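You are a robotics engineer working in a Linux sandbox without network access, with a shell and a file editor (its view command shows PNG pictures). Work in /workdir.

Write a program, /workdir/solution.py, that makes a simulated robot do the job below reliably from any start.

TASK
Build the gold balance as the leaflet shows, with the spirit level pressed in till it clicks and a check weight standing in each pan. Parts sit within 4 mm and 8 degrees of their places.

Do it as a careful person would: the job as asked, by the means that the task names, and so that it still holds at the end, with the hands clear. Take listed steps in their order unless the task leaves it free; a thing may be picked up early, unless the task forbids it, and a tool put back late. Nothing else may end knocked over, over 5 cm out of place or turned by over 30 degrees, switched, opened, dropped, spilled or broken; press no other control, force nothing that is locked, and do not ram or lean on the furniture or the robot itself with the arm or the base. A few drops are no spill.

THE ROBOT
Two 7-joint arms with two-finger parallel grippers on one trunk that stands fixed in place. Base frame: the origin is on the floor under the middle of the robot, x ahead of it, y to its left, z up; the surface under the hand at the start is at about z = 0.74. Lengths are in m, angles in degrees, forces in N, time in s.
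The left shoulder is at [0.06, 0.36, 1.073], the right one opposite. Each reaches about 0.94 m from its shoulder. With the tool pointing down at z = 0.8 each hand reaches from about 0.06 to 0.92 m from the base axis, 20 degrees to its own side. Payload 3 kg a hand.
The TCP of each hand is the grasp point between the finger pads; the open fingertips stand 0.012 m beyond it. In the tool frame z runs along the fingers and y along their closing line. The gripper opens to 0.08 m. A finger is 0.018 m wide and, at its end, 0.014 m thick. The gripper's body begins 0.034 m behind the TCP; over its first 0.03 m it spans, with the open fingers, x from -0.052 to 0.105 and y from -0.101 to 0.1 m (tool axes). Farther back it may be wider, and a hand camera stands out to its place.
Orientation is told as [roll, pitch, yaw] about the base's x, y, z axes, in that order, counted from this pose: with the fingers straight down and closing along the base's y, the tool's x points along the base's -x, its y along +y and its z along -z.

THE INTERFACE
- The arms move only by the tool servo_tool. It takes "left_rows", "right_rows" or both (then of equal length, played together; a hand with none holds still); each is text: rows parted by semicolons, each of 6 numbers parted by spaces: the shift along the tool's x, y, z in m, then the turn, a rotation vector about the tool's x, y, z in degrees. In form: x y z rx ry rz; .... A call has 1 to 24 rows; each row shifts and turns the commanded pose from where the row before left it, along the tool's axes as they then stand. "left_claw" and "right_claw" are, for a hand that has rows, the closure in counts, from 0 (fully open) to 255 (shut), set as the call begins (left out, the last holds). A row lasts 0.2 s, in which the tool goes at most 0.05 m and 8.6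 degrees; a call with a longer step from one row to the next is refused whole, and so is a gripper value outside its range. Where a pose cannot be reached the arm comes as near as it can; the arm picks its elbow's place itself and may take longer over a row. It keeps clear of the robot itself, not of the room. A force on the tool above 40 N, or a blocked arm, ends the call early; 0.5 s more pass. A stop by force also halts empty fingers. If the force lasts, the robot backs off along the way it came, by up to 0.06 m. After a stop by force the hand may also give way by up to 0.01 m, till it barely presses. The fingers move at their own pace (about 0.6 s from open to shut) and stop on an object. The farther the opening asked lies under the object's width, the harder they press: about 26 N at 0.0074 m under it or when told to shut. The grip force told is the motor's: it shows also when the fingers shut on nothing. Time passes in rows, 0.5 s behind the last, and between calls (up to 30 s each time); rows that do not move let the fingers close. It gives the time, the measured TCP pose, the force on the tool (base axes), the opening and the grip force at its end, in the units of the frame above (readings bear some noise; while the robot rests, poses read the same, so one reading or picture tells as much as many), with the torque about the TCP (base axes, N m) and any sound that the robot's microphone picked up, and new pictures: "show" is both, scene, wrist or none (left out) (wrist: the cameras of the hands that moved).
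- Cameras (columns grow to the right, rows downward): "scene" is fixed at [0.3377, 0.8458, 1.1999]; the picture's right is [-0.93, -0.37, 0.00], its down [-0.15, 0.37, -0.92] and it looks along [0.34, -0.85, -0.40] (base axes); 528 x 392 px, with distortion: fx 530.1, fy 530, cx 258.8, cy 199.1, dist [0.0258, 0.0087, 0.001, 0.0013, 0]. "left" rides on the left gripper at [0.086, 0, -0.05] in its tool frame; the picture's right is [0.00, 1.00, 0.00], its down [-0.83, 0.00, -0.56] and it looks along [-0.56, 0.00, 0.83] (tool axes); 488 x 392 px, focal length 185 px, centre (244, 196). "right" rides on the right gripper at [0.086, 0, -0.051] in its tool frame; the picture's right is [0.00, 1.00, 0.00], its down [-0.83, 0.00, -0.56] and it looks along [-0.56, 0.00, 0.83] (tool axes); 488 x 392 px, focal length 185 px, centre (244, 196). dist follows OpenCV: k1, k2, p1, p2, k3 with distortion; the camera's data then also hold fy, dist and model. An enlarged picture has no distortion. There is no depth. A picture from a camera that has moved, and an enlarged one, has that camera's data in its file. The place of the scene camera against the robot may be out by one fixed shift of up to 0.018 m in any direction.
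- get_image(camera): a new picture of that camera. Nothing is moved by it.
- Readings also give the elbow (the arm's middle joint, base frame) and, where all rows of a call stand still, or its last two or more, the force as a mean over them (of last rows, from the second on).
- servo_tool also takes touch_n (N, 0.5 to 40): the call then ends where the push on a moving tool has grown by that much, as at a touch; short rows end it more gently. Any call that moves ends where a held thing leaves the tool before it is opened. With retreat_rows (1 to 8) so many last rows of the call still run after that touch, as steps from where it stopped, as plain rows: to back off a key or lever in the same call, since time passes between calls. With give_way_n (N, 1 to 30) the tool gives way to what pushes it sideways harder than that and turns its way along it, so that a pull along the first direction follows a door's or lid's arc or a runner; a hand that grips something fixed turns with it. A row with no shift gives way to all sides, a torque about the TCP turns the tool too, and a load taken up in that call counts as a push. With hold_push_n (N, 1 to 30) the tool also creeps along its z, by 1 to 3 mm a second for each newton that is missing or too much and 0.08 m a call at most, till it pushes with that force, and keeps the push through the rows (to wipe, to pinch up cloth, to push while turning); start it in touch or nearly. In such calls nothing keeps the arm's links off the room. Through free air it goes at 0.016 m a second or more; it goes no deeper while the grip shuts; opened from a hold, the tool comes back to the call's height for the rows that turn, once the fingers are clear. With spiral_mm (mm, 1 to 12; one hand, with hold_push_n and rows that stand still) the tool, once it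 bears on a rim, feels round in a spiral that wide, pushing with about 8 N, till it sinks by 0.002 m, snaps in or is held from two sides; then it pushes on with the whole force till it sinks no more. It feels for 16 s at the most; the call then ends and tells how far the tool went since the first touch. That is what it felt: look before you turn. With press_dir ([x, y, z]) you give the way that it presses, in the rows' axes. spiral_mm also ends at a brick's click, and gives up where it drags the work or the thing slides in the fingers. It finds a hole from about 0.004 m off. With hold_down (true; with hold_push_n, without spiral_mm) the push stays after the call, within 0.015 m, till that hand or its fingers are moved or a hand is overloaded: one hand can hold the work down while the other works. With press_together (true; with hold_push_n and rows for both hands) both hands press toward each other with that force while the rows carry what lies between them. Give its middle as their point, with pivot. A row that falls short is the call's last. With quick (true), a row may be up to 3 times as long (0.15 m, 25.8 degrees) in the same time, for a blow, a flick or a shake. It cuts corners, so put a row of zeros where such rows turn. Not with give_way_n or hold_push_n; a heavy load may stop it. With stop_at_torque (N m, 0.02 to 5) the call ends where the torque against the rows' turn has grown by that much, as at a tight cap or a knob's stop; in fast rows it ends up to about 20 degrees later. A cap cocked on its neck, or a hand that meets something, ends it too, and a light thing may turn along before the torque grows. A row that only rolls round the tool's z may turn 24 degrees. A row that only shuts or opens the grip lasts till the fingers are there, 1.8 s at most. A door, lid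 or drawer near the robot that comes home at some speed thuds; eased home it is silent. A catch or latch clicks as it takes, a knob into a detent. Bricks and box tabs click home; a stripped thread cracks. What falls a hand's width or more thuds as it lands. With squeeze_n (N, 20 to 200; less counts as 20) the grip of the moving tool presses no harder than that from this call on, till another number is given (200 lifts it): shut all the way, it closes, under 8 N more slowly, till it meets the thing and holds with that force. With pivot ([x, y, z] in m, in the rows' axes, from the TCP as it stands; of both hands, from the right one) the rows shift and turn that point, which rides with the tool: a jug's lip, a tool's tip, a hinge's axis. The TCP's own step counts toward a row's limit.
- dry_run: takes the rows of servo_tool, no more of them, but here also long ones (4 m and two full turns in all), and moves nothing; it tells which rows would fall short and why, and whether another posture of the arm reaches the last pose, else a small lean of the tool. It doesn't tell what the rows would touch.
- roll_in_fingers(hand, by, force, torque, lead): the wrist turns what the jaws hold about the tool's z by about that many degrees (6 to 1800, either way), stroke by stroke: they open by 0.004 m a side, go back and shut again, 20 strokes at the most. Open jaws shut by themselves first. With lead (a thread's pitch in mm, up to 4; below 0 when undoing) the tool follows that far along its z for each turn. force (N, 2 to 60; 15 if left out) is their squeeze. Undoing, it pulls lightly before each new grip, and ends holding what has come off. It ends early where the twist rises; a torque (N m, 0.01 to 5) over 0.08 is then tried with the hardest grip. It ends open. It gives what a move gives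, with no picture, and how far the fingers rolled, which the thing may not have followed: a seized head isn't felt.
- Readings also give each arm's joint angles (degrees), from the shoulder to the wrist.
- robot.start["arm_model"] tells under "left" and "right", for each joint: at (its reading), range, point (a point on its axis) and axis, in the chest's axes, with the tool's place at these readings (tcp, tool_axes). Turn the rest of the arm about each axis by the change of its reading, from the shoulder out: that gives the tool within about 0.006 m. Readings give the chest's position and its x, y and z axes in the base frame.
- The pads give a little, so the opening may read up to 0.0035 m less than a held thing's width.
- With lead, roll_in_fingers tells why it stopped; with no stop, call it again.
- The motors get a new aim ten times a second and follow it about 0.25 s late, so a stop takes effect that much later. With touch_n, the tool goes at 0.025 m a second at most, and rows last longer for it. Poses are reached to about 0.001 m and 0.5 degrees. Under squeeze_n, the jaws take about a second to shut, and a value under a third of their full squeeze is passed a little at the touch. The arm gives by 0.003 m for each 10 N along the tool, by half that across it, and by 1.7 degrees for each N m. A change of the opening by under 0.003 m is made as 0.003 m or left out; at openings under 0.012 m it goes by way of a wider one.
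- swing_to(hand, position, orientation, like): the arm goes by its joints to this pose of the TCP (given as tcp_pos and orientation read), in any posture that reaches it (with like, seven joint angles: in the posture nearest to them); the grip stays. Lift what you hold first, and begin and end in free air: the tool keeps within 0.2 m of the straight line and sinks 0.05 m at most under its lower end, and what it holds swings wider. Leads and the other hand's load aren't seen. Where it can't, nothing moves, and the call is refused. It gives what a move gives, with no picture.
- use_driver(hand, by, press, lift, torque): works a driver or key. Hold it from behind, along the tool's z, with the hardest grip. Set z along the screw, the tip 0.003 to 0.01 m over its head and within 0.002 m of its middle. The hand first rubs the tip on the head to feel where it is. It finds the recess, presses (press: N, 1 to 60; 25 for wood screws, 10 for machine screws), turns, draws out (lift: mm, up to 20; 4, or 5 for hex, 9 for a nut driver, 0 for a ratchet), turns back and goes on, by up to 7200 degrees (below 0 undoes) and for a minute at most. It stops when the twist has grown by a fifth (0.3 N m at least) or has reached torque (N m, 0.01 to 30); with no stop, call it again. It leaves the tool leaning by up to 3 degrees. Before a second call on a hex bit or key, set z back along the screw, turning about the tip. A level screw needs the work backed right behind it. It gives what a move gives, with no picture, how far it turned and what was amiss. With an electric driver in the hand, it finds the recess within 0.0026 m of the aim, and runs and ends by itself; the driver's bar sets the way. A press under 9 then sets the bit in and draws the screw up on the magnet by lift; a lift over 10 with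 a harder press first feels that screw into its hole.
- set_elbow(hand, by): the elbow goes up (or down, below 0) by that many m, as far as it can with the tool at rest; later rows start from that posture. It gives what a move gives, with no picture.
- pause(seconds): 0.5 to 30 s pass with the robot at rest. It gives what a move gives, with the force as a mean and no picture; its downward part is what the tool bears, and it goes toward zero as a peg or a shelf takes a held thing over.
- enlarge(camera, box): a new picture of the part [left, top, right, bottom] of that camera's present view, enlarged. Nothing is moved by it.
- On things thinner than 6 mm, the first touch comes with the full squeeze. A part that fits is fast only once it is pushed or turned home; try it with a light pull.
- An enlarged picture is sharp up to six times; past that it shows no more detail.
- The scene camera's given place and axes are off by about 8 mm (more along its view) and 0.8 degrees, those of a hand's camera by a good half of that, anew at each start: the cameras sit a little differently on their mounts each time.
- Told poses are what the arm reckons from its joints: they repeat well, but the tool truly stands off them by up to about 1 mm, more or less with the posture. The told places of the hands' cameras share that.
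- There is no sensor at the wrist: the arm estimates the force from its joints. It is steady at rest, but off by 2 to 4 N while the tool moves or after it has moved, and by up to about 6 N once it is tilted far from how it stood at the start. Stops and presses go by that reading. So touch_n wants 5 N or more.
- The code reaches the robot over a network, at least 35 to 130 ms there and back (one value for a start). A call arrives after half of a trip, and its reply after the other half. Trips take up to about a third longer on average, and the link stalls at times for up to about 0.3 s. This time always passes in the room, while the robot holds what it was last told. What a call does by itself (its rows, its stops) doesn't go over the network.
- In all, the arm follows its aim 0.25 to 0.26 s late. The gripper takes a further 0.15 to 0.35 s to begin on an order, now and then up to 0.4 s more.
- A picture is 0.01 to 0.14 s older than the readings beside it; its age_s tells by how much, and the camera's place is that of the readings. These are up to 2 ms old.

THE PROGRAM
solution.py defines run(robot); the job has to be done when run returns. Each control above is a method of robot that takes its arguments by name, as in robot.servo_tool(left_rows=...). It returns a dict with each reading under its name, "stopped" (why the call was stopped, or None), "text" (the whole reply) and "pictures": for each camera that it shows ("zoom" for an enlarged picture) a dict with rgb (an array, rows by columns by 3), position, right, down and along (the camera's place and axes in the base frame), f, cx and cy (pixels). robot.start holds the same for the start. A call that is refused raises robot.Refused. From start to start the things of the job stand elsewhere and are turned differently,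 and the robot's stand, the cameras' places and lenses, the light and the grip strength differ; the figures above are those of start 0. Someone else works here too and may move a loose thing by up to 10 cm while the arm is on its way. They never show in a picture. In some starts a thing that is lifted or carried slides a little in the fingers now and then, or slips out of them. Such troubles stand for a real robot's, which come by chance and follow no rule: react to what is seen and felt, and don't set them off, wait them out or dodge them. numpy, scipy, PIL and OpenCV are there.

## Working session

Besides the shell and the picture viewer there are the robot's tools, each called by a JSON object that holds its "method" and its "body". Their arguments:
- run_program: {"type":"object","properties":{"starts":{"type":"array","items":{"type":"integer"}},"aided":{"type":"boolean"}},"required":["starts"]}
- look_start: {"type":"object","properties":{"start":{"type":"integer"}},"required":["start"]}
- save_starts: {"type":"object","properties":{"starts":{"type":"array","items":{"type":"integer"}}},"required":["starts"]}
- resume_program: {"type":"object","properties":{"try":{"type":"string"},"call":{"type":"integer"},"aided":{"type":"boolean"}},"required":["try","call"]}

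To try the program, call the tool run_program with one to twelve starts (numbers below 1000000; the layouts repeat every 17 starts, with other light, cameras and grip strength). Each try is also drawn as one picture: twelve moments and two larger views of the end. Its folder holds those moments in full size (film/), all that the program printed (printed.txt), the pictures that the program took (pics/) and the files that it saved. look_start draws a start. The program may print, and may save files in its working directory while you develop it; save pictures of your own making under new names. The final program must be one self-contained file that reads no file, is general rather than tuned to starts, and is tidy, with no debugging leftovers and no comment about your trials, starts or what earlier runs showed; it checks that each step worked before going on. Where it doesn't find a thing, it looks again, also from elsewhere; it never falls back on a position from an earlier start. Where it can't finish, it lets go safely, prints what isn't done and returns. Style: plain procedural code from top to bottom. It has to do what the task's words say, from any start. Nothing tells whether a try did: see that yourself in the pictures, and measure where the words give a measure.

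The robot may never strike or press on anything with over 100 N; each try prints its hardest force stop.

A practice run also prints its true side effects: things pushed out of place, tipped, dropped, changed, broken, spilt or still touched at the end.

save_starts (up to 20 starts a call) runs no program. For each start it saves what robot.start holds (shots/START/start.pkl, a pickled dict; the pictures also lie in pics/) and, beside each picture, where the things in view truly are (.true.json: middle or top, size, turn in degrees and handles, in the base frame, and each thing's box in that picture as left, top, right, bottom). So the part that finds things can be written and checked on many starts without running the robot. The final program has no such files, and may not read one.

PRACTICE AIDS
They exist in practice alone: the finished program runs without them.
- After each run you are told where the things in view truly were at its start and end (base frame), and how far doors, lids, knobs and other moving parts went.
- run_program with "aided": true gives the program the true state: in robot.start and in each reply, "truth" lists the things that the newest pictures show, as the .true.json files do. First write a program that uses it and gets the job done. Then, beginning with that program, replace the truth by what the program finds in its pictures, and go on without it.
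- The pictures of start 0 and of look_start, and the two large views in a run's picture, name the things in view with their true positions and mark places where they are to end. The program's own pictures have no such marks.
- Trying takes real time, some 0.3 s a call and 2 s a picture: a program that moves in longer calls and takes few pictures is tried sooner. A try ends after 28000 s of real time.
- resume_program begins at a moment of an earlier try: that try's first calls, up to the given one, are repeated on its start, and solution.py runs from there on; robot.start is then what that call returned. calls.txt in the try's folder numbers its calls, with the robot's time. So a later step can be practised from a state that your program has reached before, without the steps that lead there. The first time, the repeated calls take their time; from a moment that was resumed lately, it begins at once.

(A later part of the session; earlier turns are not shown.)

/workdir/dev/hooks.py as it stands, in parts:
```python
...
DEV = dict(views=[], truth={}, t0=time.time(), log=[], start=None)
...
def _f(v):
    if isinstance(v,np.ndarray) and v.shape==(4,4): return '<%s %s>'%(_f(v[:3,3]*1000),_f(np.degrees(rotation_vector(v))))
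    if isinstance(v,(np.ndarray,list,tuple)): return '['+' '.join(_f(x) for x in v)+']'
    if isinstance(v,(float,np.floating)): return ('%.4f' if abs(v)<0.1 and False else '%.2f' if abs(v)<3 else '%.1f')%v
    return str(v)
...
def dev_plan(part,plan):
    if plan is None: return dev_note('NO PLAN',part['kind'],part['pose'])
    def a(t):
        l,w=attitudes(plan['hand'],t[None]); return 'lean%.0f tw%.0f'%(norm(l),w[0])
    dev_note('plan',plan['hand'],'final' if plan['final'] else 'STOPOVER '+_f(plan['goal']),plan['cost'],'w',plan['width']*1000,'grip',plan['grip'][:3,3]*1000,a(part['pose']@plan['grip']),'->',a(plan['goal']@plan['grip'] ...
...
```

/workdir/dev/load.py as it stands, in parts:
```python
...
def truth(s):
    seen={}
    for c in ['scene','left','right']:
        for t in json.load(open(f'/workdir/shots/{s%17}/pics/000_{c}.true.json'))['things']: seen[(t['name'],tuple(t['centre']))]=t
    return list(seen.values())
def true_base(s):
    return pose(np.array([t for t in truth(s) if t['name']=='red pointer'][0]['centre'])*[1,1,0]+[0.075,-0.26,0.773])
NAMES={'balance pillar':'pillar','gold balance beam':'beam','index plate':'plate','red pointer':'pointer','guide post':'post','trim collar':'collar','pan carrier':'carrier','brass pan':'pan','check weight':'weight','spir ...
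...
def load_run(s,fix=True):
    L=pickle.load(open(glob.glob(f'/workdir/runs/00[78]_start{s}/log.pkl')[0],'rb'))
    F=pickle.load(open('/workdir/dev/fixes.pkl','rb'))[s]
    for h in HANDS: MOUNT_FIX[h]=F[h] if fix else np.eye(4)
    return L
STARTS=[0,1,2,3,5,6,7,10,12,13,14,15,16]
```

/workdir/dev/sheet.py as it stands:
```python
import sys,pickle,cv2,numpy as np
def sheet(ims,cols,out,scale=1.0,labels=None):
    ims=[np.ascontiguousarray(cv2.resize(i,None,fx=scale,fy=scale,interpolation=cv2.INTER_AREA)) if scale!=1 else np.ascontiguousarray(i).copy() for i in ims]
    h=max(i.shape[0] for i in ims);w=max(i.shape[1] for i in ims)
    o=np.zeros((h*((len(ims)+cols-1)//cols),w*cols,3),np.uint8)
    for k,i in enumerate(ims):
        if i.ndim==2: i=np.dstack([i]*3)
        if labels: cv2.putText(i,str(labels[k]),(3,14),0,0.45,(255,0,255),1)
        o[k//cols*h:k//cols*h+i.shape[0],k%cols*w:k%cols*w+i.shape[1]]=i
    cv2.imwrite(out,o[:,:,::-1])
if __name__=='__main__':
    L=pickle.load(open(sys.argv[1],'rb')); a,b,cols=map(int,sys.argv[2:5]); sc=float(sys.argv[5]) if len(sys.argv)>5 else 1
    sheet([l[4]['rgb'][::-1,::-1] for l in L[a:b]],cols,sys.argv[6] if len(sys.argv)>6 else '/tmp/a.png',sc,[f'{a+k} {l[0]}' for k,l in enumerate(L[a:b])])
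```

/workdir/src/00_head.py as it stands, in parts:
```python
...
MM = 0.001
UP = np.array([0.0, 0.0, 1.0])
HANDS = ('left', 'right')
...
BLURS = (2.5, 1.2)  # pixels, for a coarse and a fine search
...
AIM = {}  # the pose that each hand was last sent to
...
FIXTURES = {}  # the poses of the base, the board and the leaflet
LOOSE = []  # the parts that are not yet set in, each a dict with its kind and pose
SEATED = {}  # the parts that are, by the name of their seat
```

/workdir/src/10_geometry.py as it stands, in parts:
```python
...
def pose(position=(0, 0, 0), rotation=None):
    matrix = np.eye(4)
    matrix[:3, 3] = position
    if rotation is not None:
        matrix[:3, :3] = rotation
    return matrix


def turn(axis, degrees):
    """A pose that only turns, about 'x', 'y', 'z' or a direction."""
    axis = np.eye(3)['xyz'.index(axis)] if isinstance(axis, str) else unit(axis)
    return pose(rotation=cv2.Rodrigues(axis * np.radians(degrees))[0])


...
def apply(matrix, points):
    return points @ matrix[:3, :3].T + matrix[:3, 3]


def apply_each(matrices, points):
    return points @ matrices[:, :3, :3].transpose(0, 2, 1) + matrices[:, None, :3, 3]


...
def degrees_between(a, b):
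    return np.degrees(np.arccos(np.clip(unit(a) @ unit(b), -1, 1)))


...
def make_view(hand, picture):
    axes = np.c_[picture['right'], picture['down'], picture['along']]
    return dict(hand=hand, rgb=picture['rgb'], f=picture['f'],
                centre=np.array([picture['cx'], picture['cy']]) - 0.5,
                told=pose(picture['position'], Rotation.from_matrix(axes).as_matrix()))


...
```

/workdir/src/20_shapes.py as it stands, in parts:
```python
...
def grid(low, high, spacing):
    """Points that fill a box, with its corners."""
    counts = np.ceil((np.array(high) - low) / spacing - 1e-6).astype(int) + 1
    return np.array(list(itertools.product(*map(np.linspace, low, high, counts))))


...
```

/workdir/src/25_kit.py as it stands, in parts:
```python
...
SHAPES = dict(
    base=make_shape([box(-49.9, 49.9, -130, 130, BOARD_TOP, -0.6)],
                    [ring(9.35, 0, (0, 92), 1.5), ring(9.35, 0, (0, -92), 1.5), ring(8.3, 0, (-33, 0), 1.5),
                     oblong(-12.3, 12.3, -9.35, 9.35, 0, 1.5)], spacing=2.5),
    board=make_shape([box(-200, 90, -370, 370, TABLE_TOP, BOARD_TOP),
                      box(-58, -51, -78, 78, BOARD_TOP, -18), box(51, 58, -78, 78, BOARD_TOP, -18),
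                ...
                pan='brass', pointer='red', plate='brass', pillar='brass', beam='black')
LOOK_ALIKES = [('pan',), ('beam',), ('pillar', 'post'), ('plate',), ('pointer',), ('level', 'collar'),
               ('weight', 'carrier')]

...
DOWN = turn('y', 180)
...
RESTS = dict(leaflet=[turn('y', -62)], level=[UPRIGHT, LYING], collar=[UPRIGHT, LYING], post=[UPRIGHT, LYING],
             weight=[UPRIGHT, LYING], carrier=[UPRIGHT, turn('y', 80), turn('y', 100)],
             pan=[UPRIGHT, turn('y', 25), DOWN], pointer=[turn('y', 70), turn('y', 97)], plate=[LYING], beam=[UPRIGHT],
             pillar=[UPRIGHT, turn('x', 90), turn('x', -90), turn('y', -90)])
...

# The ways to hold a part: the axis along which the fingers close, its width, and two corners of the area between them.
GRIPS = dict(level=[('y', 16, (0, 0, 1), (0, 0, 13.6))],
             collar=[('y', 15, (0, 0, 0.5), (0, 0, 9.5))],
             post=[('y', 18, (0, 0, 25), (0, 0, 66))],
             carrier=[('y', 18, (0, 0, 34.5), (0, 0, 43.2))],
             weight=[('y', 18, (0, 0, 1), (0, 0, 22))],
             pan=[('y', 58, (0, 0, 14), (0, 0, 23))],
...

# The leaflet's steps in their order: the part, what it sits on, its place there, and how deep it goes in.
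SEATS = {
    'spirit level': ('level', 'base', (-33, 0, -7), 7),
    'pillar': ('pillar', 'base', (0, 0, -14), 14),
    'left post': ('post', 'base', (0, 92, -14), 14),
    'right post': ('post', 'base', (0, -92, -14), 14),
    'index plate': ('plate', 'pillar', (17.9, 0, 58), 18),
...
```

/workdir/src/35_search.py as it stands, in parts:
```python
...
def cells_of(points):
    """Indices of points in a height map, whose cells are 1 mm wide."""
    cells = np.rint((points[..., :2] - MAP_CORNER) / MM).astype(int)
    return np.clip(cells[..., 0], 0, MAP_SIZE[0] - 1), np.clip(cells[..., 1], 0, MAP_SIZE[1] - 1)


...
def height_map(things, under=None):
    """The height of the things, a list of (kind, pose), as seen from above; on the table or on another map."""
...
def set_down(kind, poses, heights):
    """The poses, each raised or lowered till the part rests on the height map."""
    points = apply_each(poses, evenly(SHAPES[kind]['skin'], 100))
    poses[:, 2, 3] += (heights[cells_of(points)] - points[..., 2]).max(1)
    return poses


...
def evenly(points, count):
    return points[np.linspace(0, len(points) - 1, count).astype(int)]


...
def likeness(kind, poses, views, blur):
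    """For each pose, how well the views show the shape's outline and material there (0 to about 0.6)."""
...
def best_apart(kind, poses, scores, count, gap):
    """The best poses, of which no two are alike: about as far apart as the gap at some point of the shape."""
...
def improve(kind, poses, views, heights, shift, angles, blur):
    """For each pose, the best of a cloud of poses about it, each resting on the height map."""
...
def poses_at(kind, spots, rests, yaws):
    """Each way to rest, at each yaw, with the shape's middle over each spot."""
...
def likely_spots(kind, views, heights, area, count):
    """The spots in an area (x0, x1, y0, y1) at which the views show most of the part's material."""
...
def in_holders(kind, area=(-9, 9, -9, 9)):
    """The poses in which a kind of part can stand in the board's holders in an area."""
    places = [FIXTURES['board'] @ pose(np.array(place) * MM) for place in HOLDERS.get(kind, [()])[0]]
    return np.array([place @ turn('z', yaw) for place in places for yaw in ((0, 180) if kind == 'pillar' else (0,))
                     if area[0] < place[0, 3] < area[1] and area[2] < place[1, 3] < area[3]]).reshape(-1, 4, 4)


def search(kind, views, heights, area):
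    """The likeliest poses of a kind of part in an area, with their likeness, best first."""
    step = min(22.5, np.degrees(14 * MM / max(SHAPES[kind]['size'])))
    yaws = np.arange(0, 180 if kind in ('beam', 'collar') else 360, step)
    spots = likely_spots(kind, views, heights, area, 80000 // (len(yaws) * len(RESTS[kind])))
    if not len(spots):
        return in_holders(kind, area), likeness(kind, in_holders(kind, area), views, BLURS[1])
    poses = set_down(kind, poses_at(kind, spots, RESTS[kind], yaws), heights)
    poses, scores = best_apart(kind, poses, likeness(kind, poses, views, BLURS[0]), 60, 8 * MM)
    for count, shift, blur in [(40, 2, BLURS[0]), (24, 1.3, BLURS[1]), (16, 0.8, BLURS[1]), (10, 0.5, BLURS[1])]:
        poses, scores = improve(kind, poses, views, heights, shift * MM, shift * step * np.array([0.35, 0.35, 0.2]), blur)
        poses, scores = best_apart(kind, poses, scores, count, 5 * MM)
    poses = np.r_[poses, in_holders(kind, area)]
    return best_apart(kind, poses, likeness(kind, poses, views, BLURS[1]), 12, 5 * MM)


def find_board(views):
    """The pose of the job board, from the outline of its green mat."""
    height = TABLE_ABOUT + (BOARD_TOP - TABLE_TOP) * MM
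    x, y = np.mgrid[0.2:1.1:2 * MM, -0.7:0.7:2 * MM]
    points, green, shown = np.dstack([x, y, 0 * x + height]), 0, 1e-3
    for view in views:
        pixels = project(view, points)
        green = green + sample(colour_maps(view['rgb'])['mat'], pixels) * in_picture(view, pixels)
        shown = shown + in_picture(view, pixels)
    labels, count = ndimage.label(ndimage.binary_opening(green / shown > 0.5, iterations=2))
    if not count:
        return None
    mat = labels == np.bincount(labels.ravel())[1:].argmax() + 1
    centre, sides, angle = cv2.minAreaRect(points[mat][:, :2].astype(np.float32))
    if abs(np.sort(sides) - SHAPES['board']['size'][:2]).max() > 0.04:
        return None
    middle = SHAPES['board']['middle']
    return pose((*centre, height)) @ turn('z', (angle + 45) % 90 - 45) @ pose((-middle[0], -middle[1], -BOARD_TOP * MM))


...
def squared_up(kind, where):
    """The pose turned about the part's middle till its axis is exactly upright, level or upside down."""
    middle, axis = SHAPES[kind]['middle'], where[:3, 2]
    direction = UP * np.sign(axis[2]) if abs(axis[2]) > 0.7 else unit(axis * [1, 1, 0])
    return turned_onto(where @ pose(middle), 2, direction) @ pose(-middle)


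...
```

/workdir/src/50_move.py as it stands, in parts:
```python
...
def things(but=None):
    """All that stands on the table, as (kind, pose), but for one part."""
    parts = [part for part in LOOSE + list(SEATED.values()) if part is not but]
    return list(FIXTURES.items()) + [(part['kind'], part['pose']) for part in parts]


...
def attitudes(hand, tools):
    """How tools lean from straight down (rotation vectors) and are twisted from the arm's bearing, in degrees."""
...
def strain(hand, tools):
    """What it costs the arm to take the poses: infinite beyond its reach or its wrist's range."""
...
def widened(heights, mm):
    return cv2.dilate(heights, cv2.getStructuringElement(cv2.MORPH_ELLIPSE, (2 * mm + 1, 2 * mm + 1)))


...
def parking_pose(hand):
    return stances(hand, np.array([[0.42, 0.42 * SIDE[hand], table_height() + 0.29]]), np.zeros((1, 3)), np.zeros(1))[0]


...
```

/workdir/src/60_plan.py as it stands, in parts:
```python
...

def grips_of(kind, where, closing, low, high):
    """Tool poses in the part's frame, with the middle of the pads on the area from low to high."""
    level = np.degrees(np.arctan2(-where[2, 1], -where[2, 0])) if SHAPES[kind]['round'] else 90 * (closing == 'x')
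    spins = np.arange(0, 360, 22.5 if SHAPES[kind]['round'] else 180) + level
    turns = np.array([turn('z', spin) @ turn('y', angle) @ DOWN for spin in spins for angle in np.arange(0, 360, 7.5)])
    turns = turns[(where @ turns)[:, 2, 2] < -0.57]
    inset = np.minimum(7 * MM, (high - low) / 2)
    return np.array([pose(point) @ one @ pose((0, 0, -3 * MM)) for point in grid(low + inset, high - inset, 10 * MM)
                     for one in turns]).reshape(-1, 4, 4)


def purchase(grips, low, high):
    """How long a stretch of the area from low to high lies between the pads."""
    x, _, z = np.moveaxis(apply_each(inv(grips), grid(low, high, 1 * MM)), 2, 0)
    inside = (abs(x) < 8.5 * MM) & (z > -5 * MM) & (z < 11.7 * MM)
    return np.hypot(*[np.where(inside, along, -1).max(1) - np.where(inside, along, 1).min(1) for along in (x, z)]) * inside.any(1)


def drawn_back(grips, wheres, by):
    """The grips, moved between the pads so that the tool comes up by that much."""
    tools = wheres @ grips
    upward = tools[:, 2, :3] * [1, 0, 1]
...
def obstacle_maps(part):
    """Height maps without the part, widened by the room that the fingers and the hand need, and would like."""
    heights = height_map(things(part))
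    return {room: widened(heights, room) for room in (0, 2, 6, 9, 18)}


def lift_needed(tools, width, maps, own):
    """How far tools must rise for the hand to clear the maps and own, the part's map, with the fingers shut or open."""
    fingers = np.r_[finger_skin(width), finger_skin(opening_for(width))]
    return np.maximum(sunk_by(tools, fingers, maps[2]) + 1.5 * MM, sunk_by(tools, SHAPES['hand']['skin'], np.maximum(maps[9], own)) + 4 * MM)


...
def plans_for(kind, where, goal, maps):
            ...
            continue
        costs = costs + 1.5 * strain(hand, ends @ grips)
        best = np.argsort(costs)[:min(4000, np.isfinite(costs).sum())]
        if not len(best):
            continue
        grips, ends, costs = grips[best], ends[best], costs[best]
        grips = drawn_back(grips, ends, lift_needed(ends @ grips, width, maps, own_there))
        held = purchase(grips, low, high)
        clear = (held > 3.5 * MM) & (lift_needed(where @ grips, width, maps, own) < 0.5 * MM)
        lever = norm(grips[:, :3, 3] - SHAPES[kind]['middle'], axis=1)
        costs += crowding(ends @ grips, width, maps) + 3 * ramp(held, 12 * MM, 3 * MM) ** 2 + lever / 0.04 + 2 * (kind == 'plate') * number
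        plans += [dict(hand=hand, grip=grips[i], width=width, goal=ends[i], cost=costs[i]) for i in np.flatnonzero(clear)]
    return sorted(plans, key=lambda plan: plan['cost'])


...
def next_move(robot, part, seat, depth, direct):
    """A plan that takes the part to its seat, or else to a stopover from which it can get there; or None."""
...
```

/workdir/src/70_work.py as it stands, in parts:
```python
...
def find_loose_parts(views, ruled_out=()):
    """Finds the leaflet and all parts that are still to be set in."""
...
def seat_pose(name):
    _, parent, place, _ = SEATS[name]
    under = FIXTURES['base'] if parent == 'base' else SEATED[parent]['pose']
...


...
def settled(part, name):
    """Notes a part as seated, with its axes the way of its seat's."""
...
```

```bash
cd /workdir && python - <<'E'
import re
p='src/25_kit.py'; s=open(p).read()
s=s.replace("""LOOK_ALIKES = [('pan',), ('beam',), ('pillar', 'post'), ('plate',), ('pointer',), ('level', 'collar'),
               ('weight', 'carrier')]""","""LOOK_ALIKES = [('pan',), ('beam',), ('pointer',), ('plate',), ('pillar', 'post'), ('level', 'collar'),
               ('weight', 'carrier')]""")
open(p,'w').write(s)
p='src/35_search.py'; s=open(p).read()
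old=s[s.index("def search(kind"):s.index("def find_board")]
new='''def search(kind, views, heights, area):
    """The likeliest poses of a kind of part in an area, with their likeness, best first."""
    step = min(22.5, np.degrees(14 * MM / max(SHAPES[kind]['size'])))
    yaws = np.arange(0, 180 if kind in ('beam', 'collar') else 360, step)
    spots = likely_spots(kind, views, heights, area, 80000 // (len(yaws) * len(RESTS[kind])))
    poses = np.zeros((0, 4, 4))
    if len(spots):
        poses = set_down(kind, poses_at(kind, spots, RESTS[kind], yaws), heights)
        poses, scores = best_apart(kind, poses, likeness(kind, poses, views, BLURS[0]), 60, 8 * MM)
        for count, shift, blur in [(40, 2, BLURS[0]), (24, 1.3, BLURS[1]), (16, 0.8, BLURS[1]), (10, 0.5, BLURS[1])]:
            angles = shift * step * np.array([0.35, 0.35, 0.2])
            poses, scores = best_apart(kind, *improve(kind, poses, views, heights, shift * MM, angles, blur), count, 5 * MM)
    held = in_holders(kind, area)
    scores = np.r_[likeness(kind, poses, views, BLURS[1]), likeness(kind, held, views, BLURS[1]) * (2 if len(held) == 1 else 1)]
    return best_apart(kind, np.r_[poses, held], scores, 12, 5 * MM)


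'''
s=s.replace(old,new)
open(p,'w').write(s)
E
cat > dev/t12.py <<'E'
exec(open('/workdir/dev/load.py').read())
OUT={}
for s in (map(int,sys.argv[1:]) if len(sys.argv)>1 else STARTS):
    L=load_run(s); B=true_base(s); FIXTURES.clear(); FIXTURES.update(base=B,board=B); SEATED.clear(); DEV['log'].clear()
    find_loose_parts([make_view(l[1],l[4]) for l in L if l[0]=='survey'])
    DEV['last']=truth(s)
    bad=[]
    for p in LOOSE:
        c=apply(p['pose'],SHAPES[p['kind']]['middle']); T=[t for t in truth(s) if NAMES.get(t['name'])==p['kind']]
        d=min([norm(c-t['centre']) for t in T],default=9)
        if d>0.006: bad.append((p['kind'],(c*1000).round(),round(d*1000)))
    print(s,len(LOOSE),bad,'\n   ',DEV['log'][-1],flush=True)
    pickle.dump((dict(FIXTURES),list(LOOSE)),open(f'/workdir/dev/cache_{s}.pkl','wb'))
E
export OMP_NUM_THREADS=1; (python dev/t12.py 0 1 2 3 5 6 7 > /tmp/a.txt &  python dev/t12.py 10 12 13 14 15 16 > /tmp/b.txt; wait); cat /tmp/a.txt /tmp/b.txt
```

```text
0 15 [] 
    found@0 pan38(595,10,t2) pan40(621,-141,t2) bea26(578,211,t2) poi58(653,272,t0) pla13(653,202,t0) pil30(836,111,t0) pos21(491,256,t89) pos31(584,373,t0) lev29(517,310,t3) col33(608,144,t2) col40(553,302,t3) car18(815,-237,t68) car17(822,-196,t103) wei23(530,-286,t2) wei22(740,-342,t1)
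1 15 [('carrier', array([491., 305., 753.]), 595)] 
    found@0 pan35(715,-263,t0) pan41(682,-369,t30) bea18(570,75,t5) poi71(703,272,t0) pla21(703,202,t0) pil28(869,84,t2) pos28(608,418,t90) pos36(674,372,t2) lev25(864,401,t105) col43(852,230,t1) col39(745,340,t2) car15(816,-276,t99) car11(491,305,t106) wei17(735,-186,t17) wei16(684,14,t2)
2 15 [] 
    found@0 pan40(734,-138,t2) pan41(749,-277,t1) bea18(653,23,t5) poi79(703,322,t0) pla20(703,252,t0) pil32(851,247,t1) pos48(656,217,t1) pos34(680,422,t1) lev21(822,448,t90) col42(663,296,t6) col34(628,409,t6) car25(840,-246,t82) car22(875,-141,t5) wei18(551,22,t103) wei21(652,-283,t0)
3 15 [('weight', array([ 470., -104.,  764.]), 9)] 
    found@0 pan47(629,-423,t20) pan41(704,-380,t8) bea21(506,-319,t1) poi73(603,222,t0) pla21(603,152,t0) pil25(797,-81,t1) pos36(746,376,t89) pos27(487,67,t1) lev44(533,202,t3) col39(500,-26,t173) col36(726,269,t8) car32(776,-244,t1) car27(777,-199,t1) wei17(470,-104,t11) wei23(510,-89,t5)
5 15 [] 
    found@0 pan38(642,-253,t5) pan36(536,-146,t10) bea22(562,61,t1) poi66(603,322,t0) pla14(603,252,t0) pil28(818,196,t90) pos38(530,220,t1) pos28(568,256,t0) lev36(521,254,t6) col44(574,210,t1) col39(639,218,t3) car13(730,-220,t80) car22(773,-214,t7) wei20(601,15,t0) wei29(488,-11,t3)
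6 15 [] 
    found@0 pan42(567,-98,t4) pan40(607,-177,t1) bea23(546,253,t5) poi76(603,272,t0) pla19(603,202,t0) pil23(676,173,t1) pos34(719,353,t3) pos24(672,392,t0) lev38(785,329,t90) col44(598,321,t2) col43(501,116,t3) car19(767,85,t64) car13(781,-156,t79) wei22(575,38,t5) wei19(457,-171,t92)
7 15 [('pillar', array([698., 203., 804.]), 11), ('carrier', array([ 888., -141.,  750.]), 152)] 
    found@0 pan38(647,-220,t3) pan35(509,-315,t1) bea23(554,62,t6) poi63(603,272,t0) pla22(603,202,t0) pil25(698,203,t1) pos44(645,351,t1) pos42(745,267,t0) lev37(605,92,t1) col36(505,170,t2) col20(734,392,t85) car16(781,89,t79) car12(888,-141,t86) wei22(506,-132,t10) wei24(614,-337,t2)
10 15 [] 
    found@0 pan42(535,-398,t0) pan42(505,-303,t3) bea27(563,-37,t3) poi79(603,222,t0) pla19(603,152,t0) pil31(784,-110,t1) pos49(510,222,t0) pos41(512,284,t1) lev25(462,51,t85) col40(564,319,t6) col37(493,-61,t0) car17(781,-168,t83) car19(675,-356,t79) wei24(745,-367,t4) wei22(514,-99,t6)
12 15 [] 
    found@0 pan47(518,-357,t28) pan45(619,-361,t1) bea17(566,-56,t7) poi58(653,222,t0) pla16(653,152,t0) pil24(805,53,t1) pos29(723,124,t1) pos44(635,303,t1) lev38(806,321,t6) col46(548,247,t5) col47(631,92,t6) car18(822,-43,t96) car16(822,-246,t65) wei20(579,-274,t5) wei24(605,-203,t0)
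13 15 [] 
    found@0 pan45(578,-304,t4) pan36(495,-380,t10) bea23(468,58,t1) poi74(553,222,t0) pla18(553,152,t0) pil32(686,143,t0) pos35(510,290,t1) pos38(700,328,t1) lev40(615,316,t1) col31(450,331,t3) col26(672,283,t18) car19(707,-196,t77) car19(701,-300,t76) wei25(465,-149,t11) wei25(554,-40,t1)
14 15 [('carrier', array([ 875., -160.,  754.]), 64)] 
    found@0 pan37(651,-300,t2) pan34(534,-244,t1) bea27(554,-57,t1) poi58(653,172,t0) pla14(653,102,t0) pil20(829,-16,t1) pos40(641,46,t1) pos32(858,190,t91) lev37(730,138,t1) col39(628,247,t4) col34(565,-183,t4) car19(819,-232,t65) car13(875,-160,t109) wei29(558,-135,t1) wei24(715,-271,t1)
15 15 [] 
    found@0 pan45(607,-369,t29) pan37(560,-124,t3) bea17(483,135,t6) poi61(603,272,t0) pla16(603,202,t0) pil30(765,149,t1) pos35(582,36,t1) pos35(571,-17,t1) lev31(629,170,t5) col41(632,269,t2) col46(500,322,t4) car19(765,-272,t106) car13(741,-214,t80) wei20(557,95,t5) wei19(564,-279,t2)
16 15 [('pillar', array([799., 253., 804.]), 10)] 
    found@0 pan41(599,105,t1) pan41(677,-268,t1) bea15(659,22,t1) poi59(703,322,t0) pla22(703,252,t0) pil25(799,253,t1) pos39(754,301,t1) pos36(694,414,t2) lev42(754,357,t2) col45(772,424,t3) col34(606,418,t2) car26(773,-178,t80) car19(883,-154,t77) wei21(579,43,t1) wei13(704,0,t13)
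```

```bash
cd /workdir && cat > dev/t13.py <<'E'
exec(open('/workdir/dev/load.py').read())
for s in range(17):
    B=true_base(s)
    print(s,'base',B[:2,3]*1000, ' | '.join('%s %s t%s y%s'%(NAMES[t['name']][:3],((np.array(t['centre'])-B[:3,3])*1000).round().astype(int),t['tilt'],int(t['yaw'])) for t in truth(s) if NAMES.get(t['name']) in ('pillar','carrier')))
E
python dev/t13.py
```

```text
0 base [728.  12.] pil [108  98  10] t0 y9 | car [  87 -249  -19] t69 y155 | car [  94 -207  -21] t99 y71
1 base [778.  12.] pil [93 73 19] t0 y-113 | car [  42 -289  -17] t80 y11 | car [  95 -163  -20] t63 y-89
2 base [778.  62.] pil [ 74 186  19] t0 y13 | car [  97 -203   -8] t0 y-123 | car [  62 -309  -17] t80 y12
3 base [678. -38.] pil [118 -44  10] t0 y-9 | car [  96 -206   -8] t0 y47 | car [  98 -162   -8] t0 y9
4 base [678.  62.] pil [ 52 209  19] t0 y30 | car [  63 -298  -17] t80 y-122
5 base [678.  62.] pil [140 135 -23] t90 y96 | car [  53 -280  -17] t80 y-168 | car [  94 -274   -8] t0 y-30
6 base [678.  12.] pil [ -2 162  19] t0 y26 | car [ 89  73 -20] t65 y-90 | car [ 101 -168  -26] t80 y-54
7 base [678.  12.] pil [ 21 190  21] t0 y-90 | car [101  76 -26] t80 y-128 | car [ 84 -69 -18] t74 y-130
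8 base [628. -88.] pil [ 35 162  19] t0 y-25 | car [  98 -204   -8] t0 y-153 | car [  75 -258  -17] t80 y145
9 base [678.  62.] pil [93 97 19] t0 y-95 | car [   5 -309  -17] t80 y2 | car [137  57 -26] t79 y-93
10 base [678. -38.] pil [105 -73  10] t0 y53 | car [ 102 -131  -26] t80 y-50 | car [  -2 -319  -17] t80 y-5
11 base [778. -38.] pil [124 212  10] t0 y-5 | car [  -6 -211  -17] t80 y-145 | car [  75 -242  -17] t80 y-179
12 base [728. -38.] pil [76 90 19] t0 y-9 | car [ 93  -4 -21] t100 y130 | car [  92 -207  -20] t63 y-115
13 base [628. -38.] pil [ 58 180  19] t0 y166 | car [  79 -159  -18] t76 y-112 | car [  73 -261  -17] t80 y38
14 base [728. -88.] pil [101  73  10] t0 y115 | car [  91 -143  -20] t63 y-114 | car [ 87 -93 -19] t69 y75
15 base [678.  12.] pil [ 87 137  19] t0 y-6 | car [  87 -284  -19] t106 y49 | car [  62 -226  -17] t80 y-150
16 base [778.  62.] pil [ 21 190  21] t0 y-90 | car [  -5 -241  -17] t80 y-174 | car [ 106 -218  -26] t79 y-21
```

```bash
cd /workdir && sed -i "s/likeness(kind, held, views, BLURS\[1\]) \* (2 if len(held) == 1 else 1)\]/likeness(kind, held, views, BLURS[1]) * 1.7]/" src/35_search.py && cat > dev/t14.py <<'E'
exec(open('/workdir/dev/load.py').read())
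class Fake:
    Refused=ValueError
    def dry_run(self,**k): return dict(text='ok')
s=int(sys.argv[1]); kind=sys.argv[2]; idx=int(sys.argv[3]) if len(sys.argv)>3 else 0
F,Lo=pickle.load(open(f'/workdir/dev/cache_{s}.pkl','rb')); FIXTURES.update(F); LOOSE[:]=Lo
part=[p for p in LOOSE if p['kind']==kind][idx]; where=part['pose']; print(_f(where), where[:3,2])
maps=obstacle_maps(part); own=widened(height_map([(kind,where)]),9)
closing,width,low,high=GRIPS[kind][0]; width,low,high=width*MM,np.array(low)*MM,np.array(high)*MM
g=grips_of(kind,where,closing,low,high); print(len(g))
for hand in HANDS:
    gg=g[np.isfinite(strain(hand,where@g))]
    if not len(gg): continue
    lift=lift_needed(where@gg,width,maps,own); g2=drawn_back(gg,where,lift); pu=purchase(g2,low,high)
    le,tw=attitudes(hand,where@g2)
    print(hand,len(gg),(pu>3.5*MM).sum())
    for i in np.argsort(-pu)[:25]:
        T=where@g2[i]
        print('  lift %.1f purch %.1f lean %.0f tw %.0f closing z %.2f  angle to axis %.0f, x·axis %.2f strain %.1f'%(lift[i]*1000,pu[i]*1000,norm(le[i]),tw[i],T[2,1],degrees_between(T[:3,2],-where[:3,2]),T[:3,0]@where[:3,2],strain(hand,T[None])[0]))
E
export OMP_NUM_THREADS=1; python dev/t14.py 0 carrier 0; python dev/t14.py 1 level 0
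```

```text
<[837.8 -235.0 744.4] [-98.0 -12.2 145.9]> [-0.92 -0.08  0.37]
130
right 82 3
  lift 9.5 purch 4.8 lean 31 tw -5 closing z 0.00  angle to axis 38, x·axis 0.61 strain 1.1
  lift 9.1 purch 3.9 lean 23 tw 175 closing z -0.00  angle to axis 45, x·axis -0.71 strain 1.8
  lift 9.1 purch 3.9 lean 23 tw -5 closing z 0.00  angle to axis 45, x·axis 0.71 strain 0.6
  lift 9.4 purch 2.9 lean 16 tw 175 closing z -0.00  angle to axis 53, x·axis -0.79 strain 1.5
  lift 9.4 purch 2.9 lean 16 tw -5 closing z 0.00  angle to axis 53, x·axis 0.79 strain 0.3
  lift 10.1 purch 1.0 lean 8 tw -5 closing z 0.00  angle to axis 60, x·axis 0.87 strain 0.1
  lift 10.1 purch 1.0 lean 8 tw 175 closing z -0.00  angle to axis 60, x·axis -0.87 strain 1.3
  lift 11.1 purch 0.0 lean 1 tw 175 closing z -0.00  angle to axis 68, x·axis -0.92 strain 1.2
  lift 45.3 purch 0.0 lean 53 tw 175 closing z -0.00  angle to axis 15, x·axis -0.26 strain 4.3
  lift 22.6 purch 0.0 lean 22 tw 182 closing z 0.36  angle to axis 75, x·axis -0.97 strain 3.3
  lift 24.8 purch 0.0 lean 21 tw 183 closing z 0.36  angle to axis 68, x·axis -0.92 strain 2.1
  lift 27.3 purch 0.0 lean 22 tw 185 closing z 0.36  angle to axis 60, x·axis -0.87 strain 2.3
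  lift 12.1 purch 0.0 lean 7 tw 175 closing z -0.00  angle to axis 75, x·axis -0.97 strain 2.1
  lift 17.7 purch 0.0 lean 31 tw 175 closing z -0.00  angle to axis 38, x·axis -0.61 strain 2.2
  lift 20.1 purch 0.0 lean 38 tw 175 closing z -0.00  angle to axis 30, x·axis -0.50 strain 2.8
  lift 28.3 purch 0.0 lean 46 tw 175 closing z -0.00  angle to axis 23, x·axis -0.38 strain 3.5
  lift 51.8 purch 0.0 lean 48 tw 191 closing z 0.36  angle to axis 23, x·axis -0.38 strain 4.7
  lift 60.8 purch 0.0 lean 54 tw 193 closing z 0.36  angle to axis 15, x·axis -0.26 strain 5.5
  lift 62.3 purch 0.0 lean 43 tw 186 closing z 0.66  angle to axis 75, x·axis -0.97 strain 4.8
  lift 69.2 purch 0.0 lean 42 tw 189 closing z 0.66  angle to axis 68, x·axis -0.92 strain 3.9
  lift 70.9 purch 0.0 lean 41 tw 191 closing z 0.66  angle to axis 60, x·axis -0.87 strain 4.0
  lift 73.1 purch 0.0 lean 42 tw 194 closing z 0.66  angle to axis 53, x·axis -0.79 strain 4.2
  lift 63.8 purch 0.0 lean 53 tw -36 closing z 0.66  angle to axis 23, x·axis 0.38 strain 3.3
  lift 64.8 purch 0.0 lean 49 tw -32 closing z 0.66  angle to axis 30, x·axis 0.50 strain 2.8
  lift 64.0 purch 0.0 lean 46 tw -30 closing z 0.66  angle to axis 38, x·axis 0.61 strain 2.4
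<[871.3 401.0 750.8] [133.3 -26.5 -103.3]> [-0.96  0.06 -0.26]
126
left 44 0
  lift 11.7 purch 0.0 lean 8 tw 173 closing z 0.00  angle to axis 97, x·axis -0.99 strain 2.4
  lift 12.6 purch 0.0 lean 15 tw 173 closing z 0.00  angle to axis 90, x·axis -1.00 strain 1.4
  lift 13.3 purch 0.0 lean 23 tw 173 closing z 0.00  angle to axis 83, x·axis -0.99 strain 1.6
  lift 13.9 purch 0.0 lean 30 tw 173 closing z 0.00  angle to axis 75, x·axis -0.97 strain 2.1
  lift 14.2 purch 0.0 lean 38 tw 173 closing z 0.00  angle to axis 68, x·axis -0.92 strain 2.6
  lift 14.3 purch 0.0 lean 45 tw 173 closing z 0.00  angle to axis 60, x·axis -0.87 strain 3.3
  lift 17.5 purch 0.0 lean 53 tw 173 closing z 0.00  angle to axis 53, x·axis -0.79 strain 4.1
  lift 12.9 purch 0.0 lean 27 tw 170 closing z 0.37  angle to axis 90, x·axis -1.00 strain 2.6
  lift 13.6 purch 0.0 lean 32 tw 171 closing z 0.37  angle to axis 83, x·axis -0.99 strain 2.2
  lift 14.0 purch 0.0 lean 37 tw 173 closing z 0.37  angle to axis 75, x·axis -0.97 strain 2.6
  lift 17.9 purch 0.0 lean 43 tw 174 closing z 0.37  angle to axis 68, x·axis -0.92 strain 3.2
  lift 22.7 purch 0.0 lean 50 tw 176 closing z 0.37  angle to axis 60, x·axis -0.87 strain 4.0
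  lift 52.0 purch 0.0 lean 54 tw 170 closing z 0.68  angle to axis 75, x·axis -0.97 strain 5.7
  lift 61.0 purch 0.0 lean 54 tw -2 closing z 0.68  angle to axis 75, x·axis 0.97 strain 3.2
  lift 57.5 purch 0.0 lean 50 tw 1 closing z 0.68  angle to axis 83, x·axis 0.99 strain 3.1
  lift 54.3 purch 0.0 lean 47 tw 3 closing z 0.68  angle to axis 90, x·axis 1.00 strain 4.1
  lift 35.3 purch 0.0 lean 50 tw -9 closing z 0.37  angle to axis 60, x·axis 0.87 strain 2.8
  lift 26.9 purch 0.0 lean 43 tw -7 closing z 0.37  angle to axis 68, x·axis 0.92 strain 2.1
  lift 23.0 purch 0.0 lean 37 tw -6 closing z 0.37  angle to axis 75, x·axis 0.97 strain 1.6
  lift 22.6 purch 0.0 lean 32 tw -4 closing z 0.37  angle to axis 83, x·axis 0.99 strain 1.1
  lift 21.9 purch 0.0 lean 27 tw -3 closing z 0.37  angle to axis 90, x·axis 1.00 strain 0.9
  lift 21.1 purch 0.0 lean 23 tw -1 closing z 0.37  angle to axis 97, x·axis 0.99 strain 1.8
  lift 44.0 purch 0.0 lean 53 tw -7 closing z 0.00  angle to axis 53, x·axis 0.79 strain 3.1
  lift 31.2 purch 0.0 lean 45 tw -7 closing z 0.00  angle to axis 60, x·axis 0.87 strain 2.3
  lift 17.7 purch 0.0 lean 38 tw -7 closing z 0.00  angle to axis 68, x·axis 0.92 strain 1.6
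```

```bash
cd /workdir && python - <<'E'
p='src/25_kit.py'; s=open(p).read()
old=s[s.index("# The ways to hold a part"):s.index("# The leaflet's steps")]
new='''# The ways to hold a part, best first: the axis along which the fingers close, the part's width there, and two
# corners of the area between the fingers.
GRIPS = dict(level=[('y', 16, (0, 0, 1), (0, 0, 13.6)), ('z', 14.6, (-5, -5, 7.3), (5, 5, 7.3))],
             collar=[('y', 15, (0, 0, 0.5), (0, 0, 9.5)), ('z', 10, (-5, -5, 5), (5, 5, 5))],
             post=[('y', 18, (0, 0, 25), (0, 0, 66)), ('y', 18, (0, 0, 2), (0, 0, 30))],
             carrier=[('y', 18, (0, 0, 34.5), (0, 0, 43.2)), ('y', 7, (0, 0, 10), (0, 0, 30))],
             weight=[('y', 18, (0, 0, 1), (0, 0, 22)), ('z', 31, (-4, -4, 15.5), (4, 4, 15.5))],
             pan=[('y', 58, (0, 0, 14), (0, 0, 23))],
             pointer=[('y', 12, (0, 0, 8), (0, 0, 16.5))],
             plate=[('x', 2.8, (0, -8, 48), (0, 8, 72)), ('y', 46, (0, 0, 44), (0, 0, 72))],
             pillar=[('y', 18, (-8, 0, 35), (8, 0, 74)), ('x', 24, (0, -8, 25), (0, 8, 50)),
                     ('x', 35.8, (5.9, -8, 57), (5.9, 8, 75))],
             beam=[('x', 11, (0, 18, 0), (0, 72, 14)), ('x', 11, (0, -72, 0), (0, -18, 14))])

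'''
s=s.replace(old,new); open(p,'w').write(s)

p='src/60_plan.py'; s=open(p).read()
old=s[s.index("def grips_of"):s.index("def purchase")]
new='''def grips_of(kind, where, closing, low, high):
    """Tool poses in the part's frame, with the middle of the pads on the area from low to high."""
    level = np.degrees(np.arctan2(-where[2, 1], -where[2, 0])) if SHAPES[kind]['round'] else 90 * (closing == 'x')
    sides = [turn('z', level + spin) for spin in np.arange(0, 360, 22.5 if SHAPES[kind]['round'] else 180)]
    if closing == 'z':
        sides = [turn('x', 90), turn('x', -90)]
    turns = np.array([side @ turn('y', angle) @ DOWN for side in sides for angle in np.arange(0, 360, 7.5)])
    turns = turns[(where @ turns)[:, 2, 2] < -0.57]
    inset = np.minimum(7 * MM, (high - low) / 2)
    return np.array([pose(point) @ one @ pose((0, 0, -3 * MM)) for point in grid(low + inset, high - inset, 10 * MM)
                     for one in turns]).reshape(-1, 4, 4)


def fouls(kind, grips, width):
    """Whether the shut fingers would meet the part elsewhere than where it has that width."""
    points = evenly(SHAPES[kind]['skin'], 150)
    x, y, z = np.moveaxis(apply_each(inv(grips), points), 2, 0)
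    return ((abs(x) < 10 * MM) & (abs(y) > width / 2 + 1 * MM) & (z < 13 * MM) & (z > -25 * MM)).any(1)


'''
s=s.replace(old,new)
s=s.replace("clear = (held > 3.5 * MM) & (lift_needed(where @ grips, width, maps, own) < 0.5 * MM)",
 "clear = (held > 3.5 * MM) & (lift_needed(where @ grips, width, maps, own) < 0.5 * MM) & ~fouls(kind, grips, width)")
s=s.replace("+ 2 * (kind == 'plate') * number","+ 2 * number * (kind not in ('beam', 'pillar'))")
open(p,'w').write(s)
E
cat > dev/t11.py <<'E'
exec(open('/workdir/dev/load.py').read())
class Fake:
    Refused=ValueError
    def dry_run(self,**k): return dict(text='ok')
for s in (map(int,sys.argv[1:]) if len(sys.argv)>1 else STARTS):
    FIXTURES.clear(); SEATED.clear(); DEV['log'].clear()
    F,Lo=pickle.load(open(f'/workdir/dev/cache_{s}.pkl','rb')); FIXTURES.update(F); LOOSE[:]=Lo
    for h in HANDS: AIM[h]=parking_pose(h)
    for p in LOOSE:
        if abs(p['pose'][2,2])>0.93 or (p['kind']!='carrier' and abs(p['pose'][2,2])<0.3): p['pose']=set_down(p['kind'],squared_up(p['kind'],p['pose'])[None],height_map(FIXTURES.items()))[0] if p['kind'] not in ('plate','pointer') else p['pose']
    for name in SEATS:
        kind=SEATS[name][0]
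        for part in sorted([p for p in LOOSE if p['kind']==kind],key=lambda p:-p['pose'][1,3]):
          for i in range(3):
            t=time.time(); plan=next_move(Fake(),part,seat_pose(name),0.01,True); dev_plan(part,plan); DEV['log'][-1]=f'{name:14s} {time.time()-t:.1f}s '+DEV['log'][-1]
            if plan and plan['final'] and plan['cost']<4 and i==0: DEV['log'].pop()
            if plan is None: break
            part['pose']=plan['goal']
            if plan['final']: break
          if plan: break
        part['pose']=seat_pose(name); settled(part,name)
    print('== start',s); print('\n'.join(DEV['log']),flush=True)
E
export OMP_NUM_THREADS=1; (timeout 550 python dev/t11.py 0 1 2 3 5 6 7 > /tmp/a.txt 2>&1 &  timeout 550 python dev/t11.py 10 12 13 14 15 16 > /tmp/b.txt 2>&1; wait); cat /tmp/a.txt /tmp/b.txt | cut -c1-170
```

```text
== start 0
right post     0.9s plan right final 6.7 w 18.0 grip [-7.3 -0.12 43.1] lean45 tw125 -> lean45 tw46
left carrier   7.5s NO PLAN carrier <[804.6 -212.9 757.5] [-28.7 102.4 42.2]>
left carrier   5.2s plan right STOPOVER <[568.0 -53.4 751.9] [61.9 61.9 -73.7]> 7.0 w 7.0 grip [-12.1 -2.01 21.7] lean1 tw-4 -> lean15 tw63
left carrier   1.0s plan left final 8.9 w 18.0 grip [-6.3 0.00 49.9] lean27 tw-48 -> lean52 tw-2
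right carrier  8.4s NO PLAN carrier <[804.6 -212.9 757.5] [-28.7 102.4 42.2]>
== start 1
spirit level   7.7s NO PLAN level <[871.5 401.0 747.6] [117.9 -23.4 -119.1]>
left post      0.7s plan left final 6.5 w 18.0 grip [-7.4 -0.48 52.1] lean45 tw84 -> lean45 tw1
left carrier   4.5s plan left STOPOVER <[618.0 77.4 751.9] [-69.9 46.7 55.7]> 1.95 w 18.0 grip [-7.8 -2.38 38.2] lean16 tw101 -> lean11 tw-67
left carrier   0.8s plan left final 7.9 w 18.0 grip [-5.7 -2.37 48.1] lean50 tw113 -> lean30 tw-26
right carrier  3.9s plan right STOPOVER <[618.0 -102.6 751.9] [-69.9 46.7 55.7]> 2.64 w 18.0 grip [-11.0 -1.99 39.3] lean9 tw-75 -> lean16 tw61
right carrier  0.7s plan right final 8.0 w 18.0 grip [-9.9 -4.1 45.9] lean50 tw62 -> lean30 tw24
== start 2
spirit level   21.7s plan left STOPOVER <[610.3 77.0 757.0] [-114.9 -22.9 114.9]> 5.0 w 14.6 grip [-12.9 0.27 7.3] lean21 tw80 -> lean7 tw-62
spirit level   6.4s plan right STOPOVER <[753.0 32.0 772.4] [0.00 0.00 -67.5]> 11.5 w 16.0 grip [-7.3 -3.0 16.5] lean52 tw141 -> lean37 tw-75
spirit level   1.2s plan left final 2.48 w 16.0 grip [-0.00 -0.00 19.9] lean0 tw3 -> lean0 tw1
left carrier   4.1s plan right STOPOVER <[803.0 -129.0 752.0] [0.00 0.00 45.0]> 5.4 w 18.0 grip [-1.13 -0.22 50.0] lean23 tw-7 -> lean22 tw39
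left carrier   0.7s plan right final 9.4 w 18.0 grip [-2.12 0.00 50.3] lean45 tw28 -> lean45 tw-36
right carrier  4.0s plan right STOPOVER <[618.0 -82.6 751.9] [-61.9 61.9 73.7]> 3.9 w 18.0 grip [-5.8 -0.33 39.7] lean0 tw-84 -> lean4 tw61
right carrier  0.9s plan right final 8.0 w 18.0 grip [-10.7 0.00 45.9] lean50 tw60 -> lean30 tw21
left pan       0.6s plan left final 4.5 w 58.0 grip [-1.50 0.01 21.1] lean30 tw24 -> lean30 tw-7
left weight    11.8s plan right STOPOVER <[629.0 36.0 758.0] [-100.9 20.1 85.5]> 0.77 w 18.0 grip [-5.0 -2.32 15.0] lean0 tw-39 -> lean2 tw99
left weight    7.6s plan right STOPOVER <[603.0 47.0 749.0] [0.00 0.00 22.5]> 8.1 w 18.0 grip [-9.5 -3.9 20.0] lean52 tw99 -> lean37 tw8
left weight    1.7s plan left final 1.69 w 18.0 grip [-0.00 0.00 27.5] lean0 tw7 -> lean0 tw-6
== start 3
left post      0.7s plan left final 6.3 w 18.0 grip [-7.3 0.05 43.1] lean45 tw85 -> lean45 tw3
== start 5
spirit level   0.5s plan left final 7.5 w 16.0 grip [-1.01 1.52 22.9] lean37 tw153 -> lean37 tw-52
pillar         7.1s plan left STOPOVER <[628.9 -175.1 759.3] [0.00 127.3 127.3]> 1.96 w 24.0 grip [0.00 5.7 32.0] lean4 tw19 -> lean0 tw131
pillar         0.5s plan left final 8.3 w 35.8 grip [5.9 14.5 69.8] lean37 tw130 -> lean52 tw-66
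right carrier  5.8s plan right STOPOVER <[563.0 -48.4 751.9] [61.9 61.9 -73.7]> 5.0 w 7.0 grip [-8.3 0.03 18.7] lean5 tw-92 -> lean5 tw60
right carrier  0.7s plan left final 9.0 w 18.0 grip [-6.3 0.00 49.9] lean27 tw-48 -> lean52 tw33
== start 6
spirit level   31.2s plan left STOPOVER <[525.3 27.0 757.0] [114.9 -22.9 -114.9]> 3.2 w 16.0 grip [-9.9 2.59 7.7] lean8 tw181 -> lean11 tw36
spirit level   7.1s plan right STOPOVER <[563.0 -93.0 772.0] [0.00 0.00 22.5]> 8.3 w 16.0 grip [-7.3 3.0 16.5] lean52 tw139 -> lean37 tw-28
spirit level   1.2s plan left final 2.26 w 16.0 grip [-0.00 0.00 19.9] lean0 tw-3 -> lean0 tw8
left carrier   7.8s NO PLAN carrier <[789.4 85.8 741.9] [92.4 -3.3 -147.8]>
left carrier   6.4s NO PLAN carrier <[777.5 -179.9 742.2] [-53.4 66.7 71.6]>
right carrier  7.2s NO PLAN carrier <[789.4 85.8 741.9] [92.4 -3.3 -147.8]>
right weight   7.5s plan right STOPOVER <[563.0 -78.0 749.0] [0.00 0.00 0.00]> 9.4 w 18.0 grip [-9.7 -4.7 20.0] lean52 tw153 -> lean37 tw-4
right weight   1.8s plan right final 1.67 w 18.0 grip [-0.00 -0.00 27.5] lean0 tw-7 -> lean0 tw-2
== start 7
left collar    20.2s plan left STOPOVER <[523.0 87.0 756.5] [-17.7 -88.7 17.7]> 2.71 w 15.0 grip [9.1 -3.2 5.8] lean15 tw89 -> lean15 tw31
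left collar    0.5s plan right final 9.2 w 15.0 grip [7.8 -3.2 13.8] lean52 tw135 -> lean37 tw-34
left carrier   7.3s NO PLAN carrier <[778.6 112.9 742.2] [52.5 68.5 -76.0]>
left carrier   6.4s NO PLAN carrier <[900.0 -163.5 748.2] [-88.0 37.3 80.0]>
right carrier  6.5s NO PLAN carrier <[778.6 112.9 742.2] [52.5 68.5 -76.0]>
== start 10
spirit level   17.7s plan right STOPOVER <[525.3 7.0 757.0] [-100.8 -41.8 100.8]> 1.06 w 16.0 grip [-6.4 -5.2 7.3] lean0 tw132 -> lean6 tw-39
spirit level   10.1s plan right STOPOVER <[653.0 -8.0 772.4] [0.00 0.00 -45.0]> 9.3 w 16.0 grip [-5.6 -5.6 16.5] lean52 tw141 -> lean37 tw-31
spirit level   1.7s plan right final 2.27 w 16.0 grip [-0.00 -0.00 19.9] lean0 tw-8 -> lean0 tw-6
left carrier   7.8s NO PLAN carrier <[778.9 -193.2 744.5] [-57.2 70.2 73.5]>
left carrier   0.8s plan right final 9.3 w 18.0 grip [-6.2 -0.23 49.9] lean27 tw86 -> lean52 tw103
right carrier  9.2s NO PLAN carrier <[778.9 -193.2 744.5] [-57.2 70.2 73.5]>
== start 12
left carrier   9.3s NO PLAN carrier <[804.5 -60.7 754.6] [-59.8 75.9 12.0]>
left carrier   0.7s plan right final 7.7 w 18.0 grip [-4.5 -1.48 49.9] lean13 tw145 -> lean52 tw-36
right carrier  9.3s NO PLAN carrier <[804.5 -60.7 754.6] [-59.8 75.9 12.0]>
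== start 13
left carrier   5.4s plan right STOPOVER <[498.0 -62.6 751.9] [-61.9 61.9 73.7]> 1.77 w 18.0 grip [-6.9 0.69 40.0] lean5 tw144 -> lean6 tw52
left carrier   1.1s plan left final 8.8 w 18.0 grip [-10.7 0.00 45.9] lean50 tw131 -> lean30 tw-17
right carrier  0.8s plan right final 7.5 w 18.0 grip [-4.5 -0.43 49.9] lean24 tw-58 -> lean52 tw6
== start 14
spirit level   0.4s plan left final 10.8 w 16.0 grip [1.23 1.73 23.4] lean45 tw80 -> lean45 tw112
pillar         6.5s plan left STOPOVER <[598.0 2.00 749.0] [0.00 0.00 0.00]> 5.4 w 35.8 grip [5.9 -2.50 66.6] lean30 tw-39 -> lean30 tw124
pillar         0.8s plan right final 0.55 w 18.0 grip [1.00 0.00 54.2] lean0 tw-34 -> lean0 tw-22
left post      28.2s plan left STOPOVER <[606.7 70.7 758.0] [100.9 20.1 -85.5]> 6.9 w 18.0 grip [-7.1 2.98 57.9] lean23 tw194 -> lean23 tw78
left post      0.8s plan left final 8.9 w 18.0 grip [-6.8 2.81 51.1] lean45 tw-102 -> lean45 tw-62
left carrier   7.3s NO PLAN carrier <[874.8 -184.0 762.3] [-81.2 85.4 59.6]>
left carrier   4.5s plan right STOPOVER <[615.4 -90.4 751.9] [-90.3 18.0 91.2]> 3.5 w 18.0 grip [-8.4 -5.0 42.0] lean5 tw141 -> lean21 tw108
left carrier   0.7s plan right final 7.9 w 18.0 grip [-5.7 -2.37 48.1] lean50 tw105 -> lean30 tw-74
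right carrier  6.9s NO PLAN carrier <[874.8 -184.0 762.3] [-81.2 85.4 59.6]>
right weight   0.5s plan right final 7.3 w 18.0 grip [-1.48 -0.26 30.4] lean30 tw10 -> lean30 tw-5
== start 15
spirit level   5.6s plan left STOPOVER <[518.0 42.0 749.0] [0.00 0.00 180.0]> 3.4 w 16.0 grip [0.55 -0.54 15.4] lean15 tw-30 -> lean15 tw170
spirit level   0.7s plan right final 3.2 w 16.0 grip [-0.00 0.00 19.9] lean0 tw116 -> lean0 tw-10
left carrier   6.3s NO PLAN carrier <[754.6 -234.3 752.0] [-84.7 39.0 93.9]>
left carrier   5.7s NO PLAN carrier <[742.1 -279.6 760.1] [-7.0 106.9 20.3]>
right carrier  6.9s NO PLAN carrier <[754.6 -234.3 752.0] [-84.7 39.0 93.9]>
== start 16
spirit level   9.0s NO PLAN level <[754.2 356.8 749.0] [-0.00 0.00 11.5]>
beam           0.4s plan left final 4.7 w 11.0 grip [-0.00 -65.8 9.9] lean15 tw116 -> lean15 tw108
left carrier   6.1s NO PLAN carrier <[875.9 -177.9 742.0] [-43.6 71.6 71.0]>
left carrier   6.6s NO PLAN carrier <[775.6 -202.4 751.8] [-67.5 56.2 75.9]>
right carrier  6.0s NO PLAN carrier <[875.9 -177.9 742.0] [-43.6 71.6 71.0]>
right weight   0.7s plan right final 4.4 w 18.0 grip [-0.37 -0.12 28.6] lean7 tw-7 -> lean7 tw-7
```

```bash
cd /workdir && cat > dev/t15.py <<'E'
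exec(open('/workdir/dev/load.py').read())
cases=[(0,'carrier'),(1,'level'),(6,'carrier'),(7,'carrier'),(10,'carrier'),(12,'carrier'),(14,'carrier'),(15,'carrier'),(16,'carrier'),(16,'level')]
ims=[]
for s,kind in cases:
    F,Lo=pickle.load(open(f'/workdir/dev/cache_{s}.pkl','rb')); FIXTURES.update(F); LOOSE[:]=Lo
    H=height_map(things())
    for part in [p for p in LOOSE if p['kind']==kind]:
        c=apply(part['pose'],SHAPES[kind]['middle']); r,q=cells_of(c)
        h=H[r-110:r+110,q-110:q+110][::-1,::-1]
        im=cv2.applyColorMap((np.clip((h-0.74)/0.1,0,1)**0.5*255).astype(np.uint8),cv2.COLORMAP_TURBO)
        im=cv2.resize(im,None,fx=1.3,fy=1.3); cv2.putText(im,f'{s} {kind} t{degrees_between(part["pose"][:3,2],UP):.0f}',(3,14),0,0.5,(255,255,255),1); ims.append(im)
while len(ims)%5: ims.append(0*ims[0])
cv2.imwrite('/tmp/x.png',np.vstack([np.hstack(ims[i:i+5]) for i in range(0,len(ims),5)]))
E
python dev/t15.py
```

```text
(no output)
```

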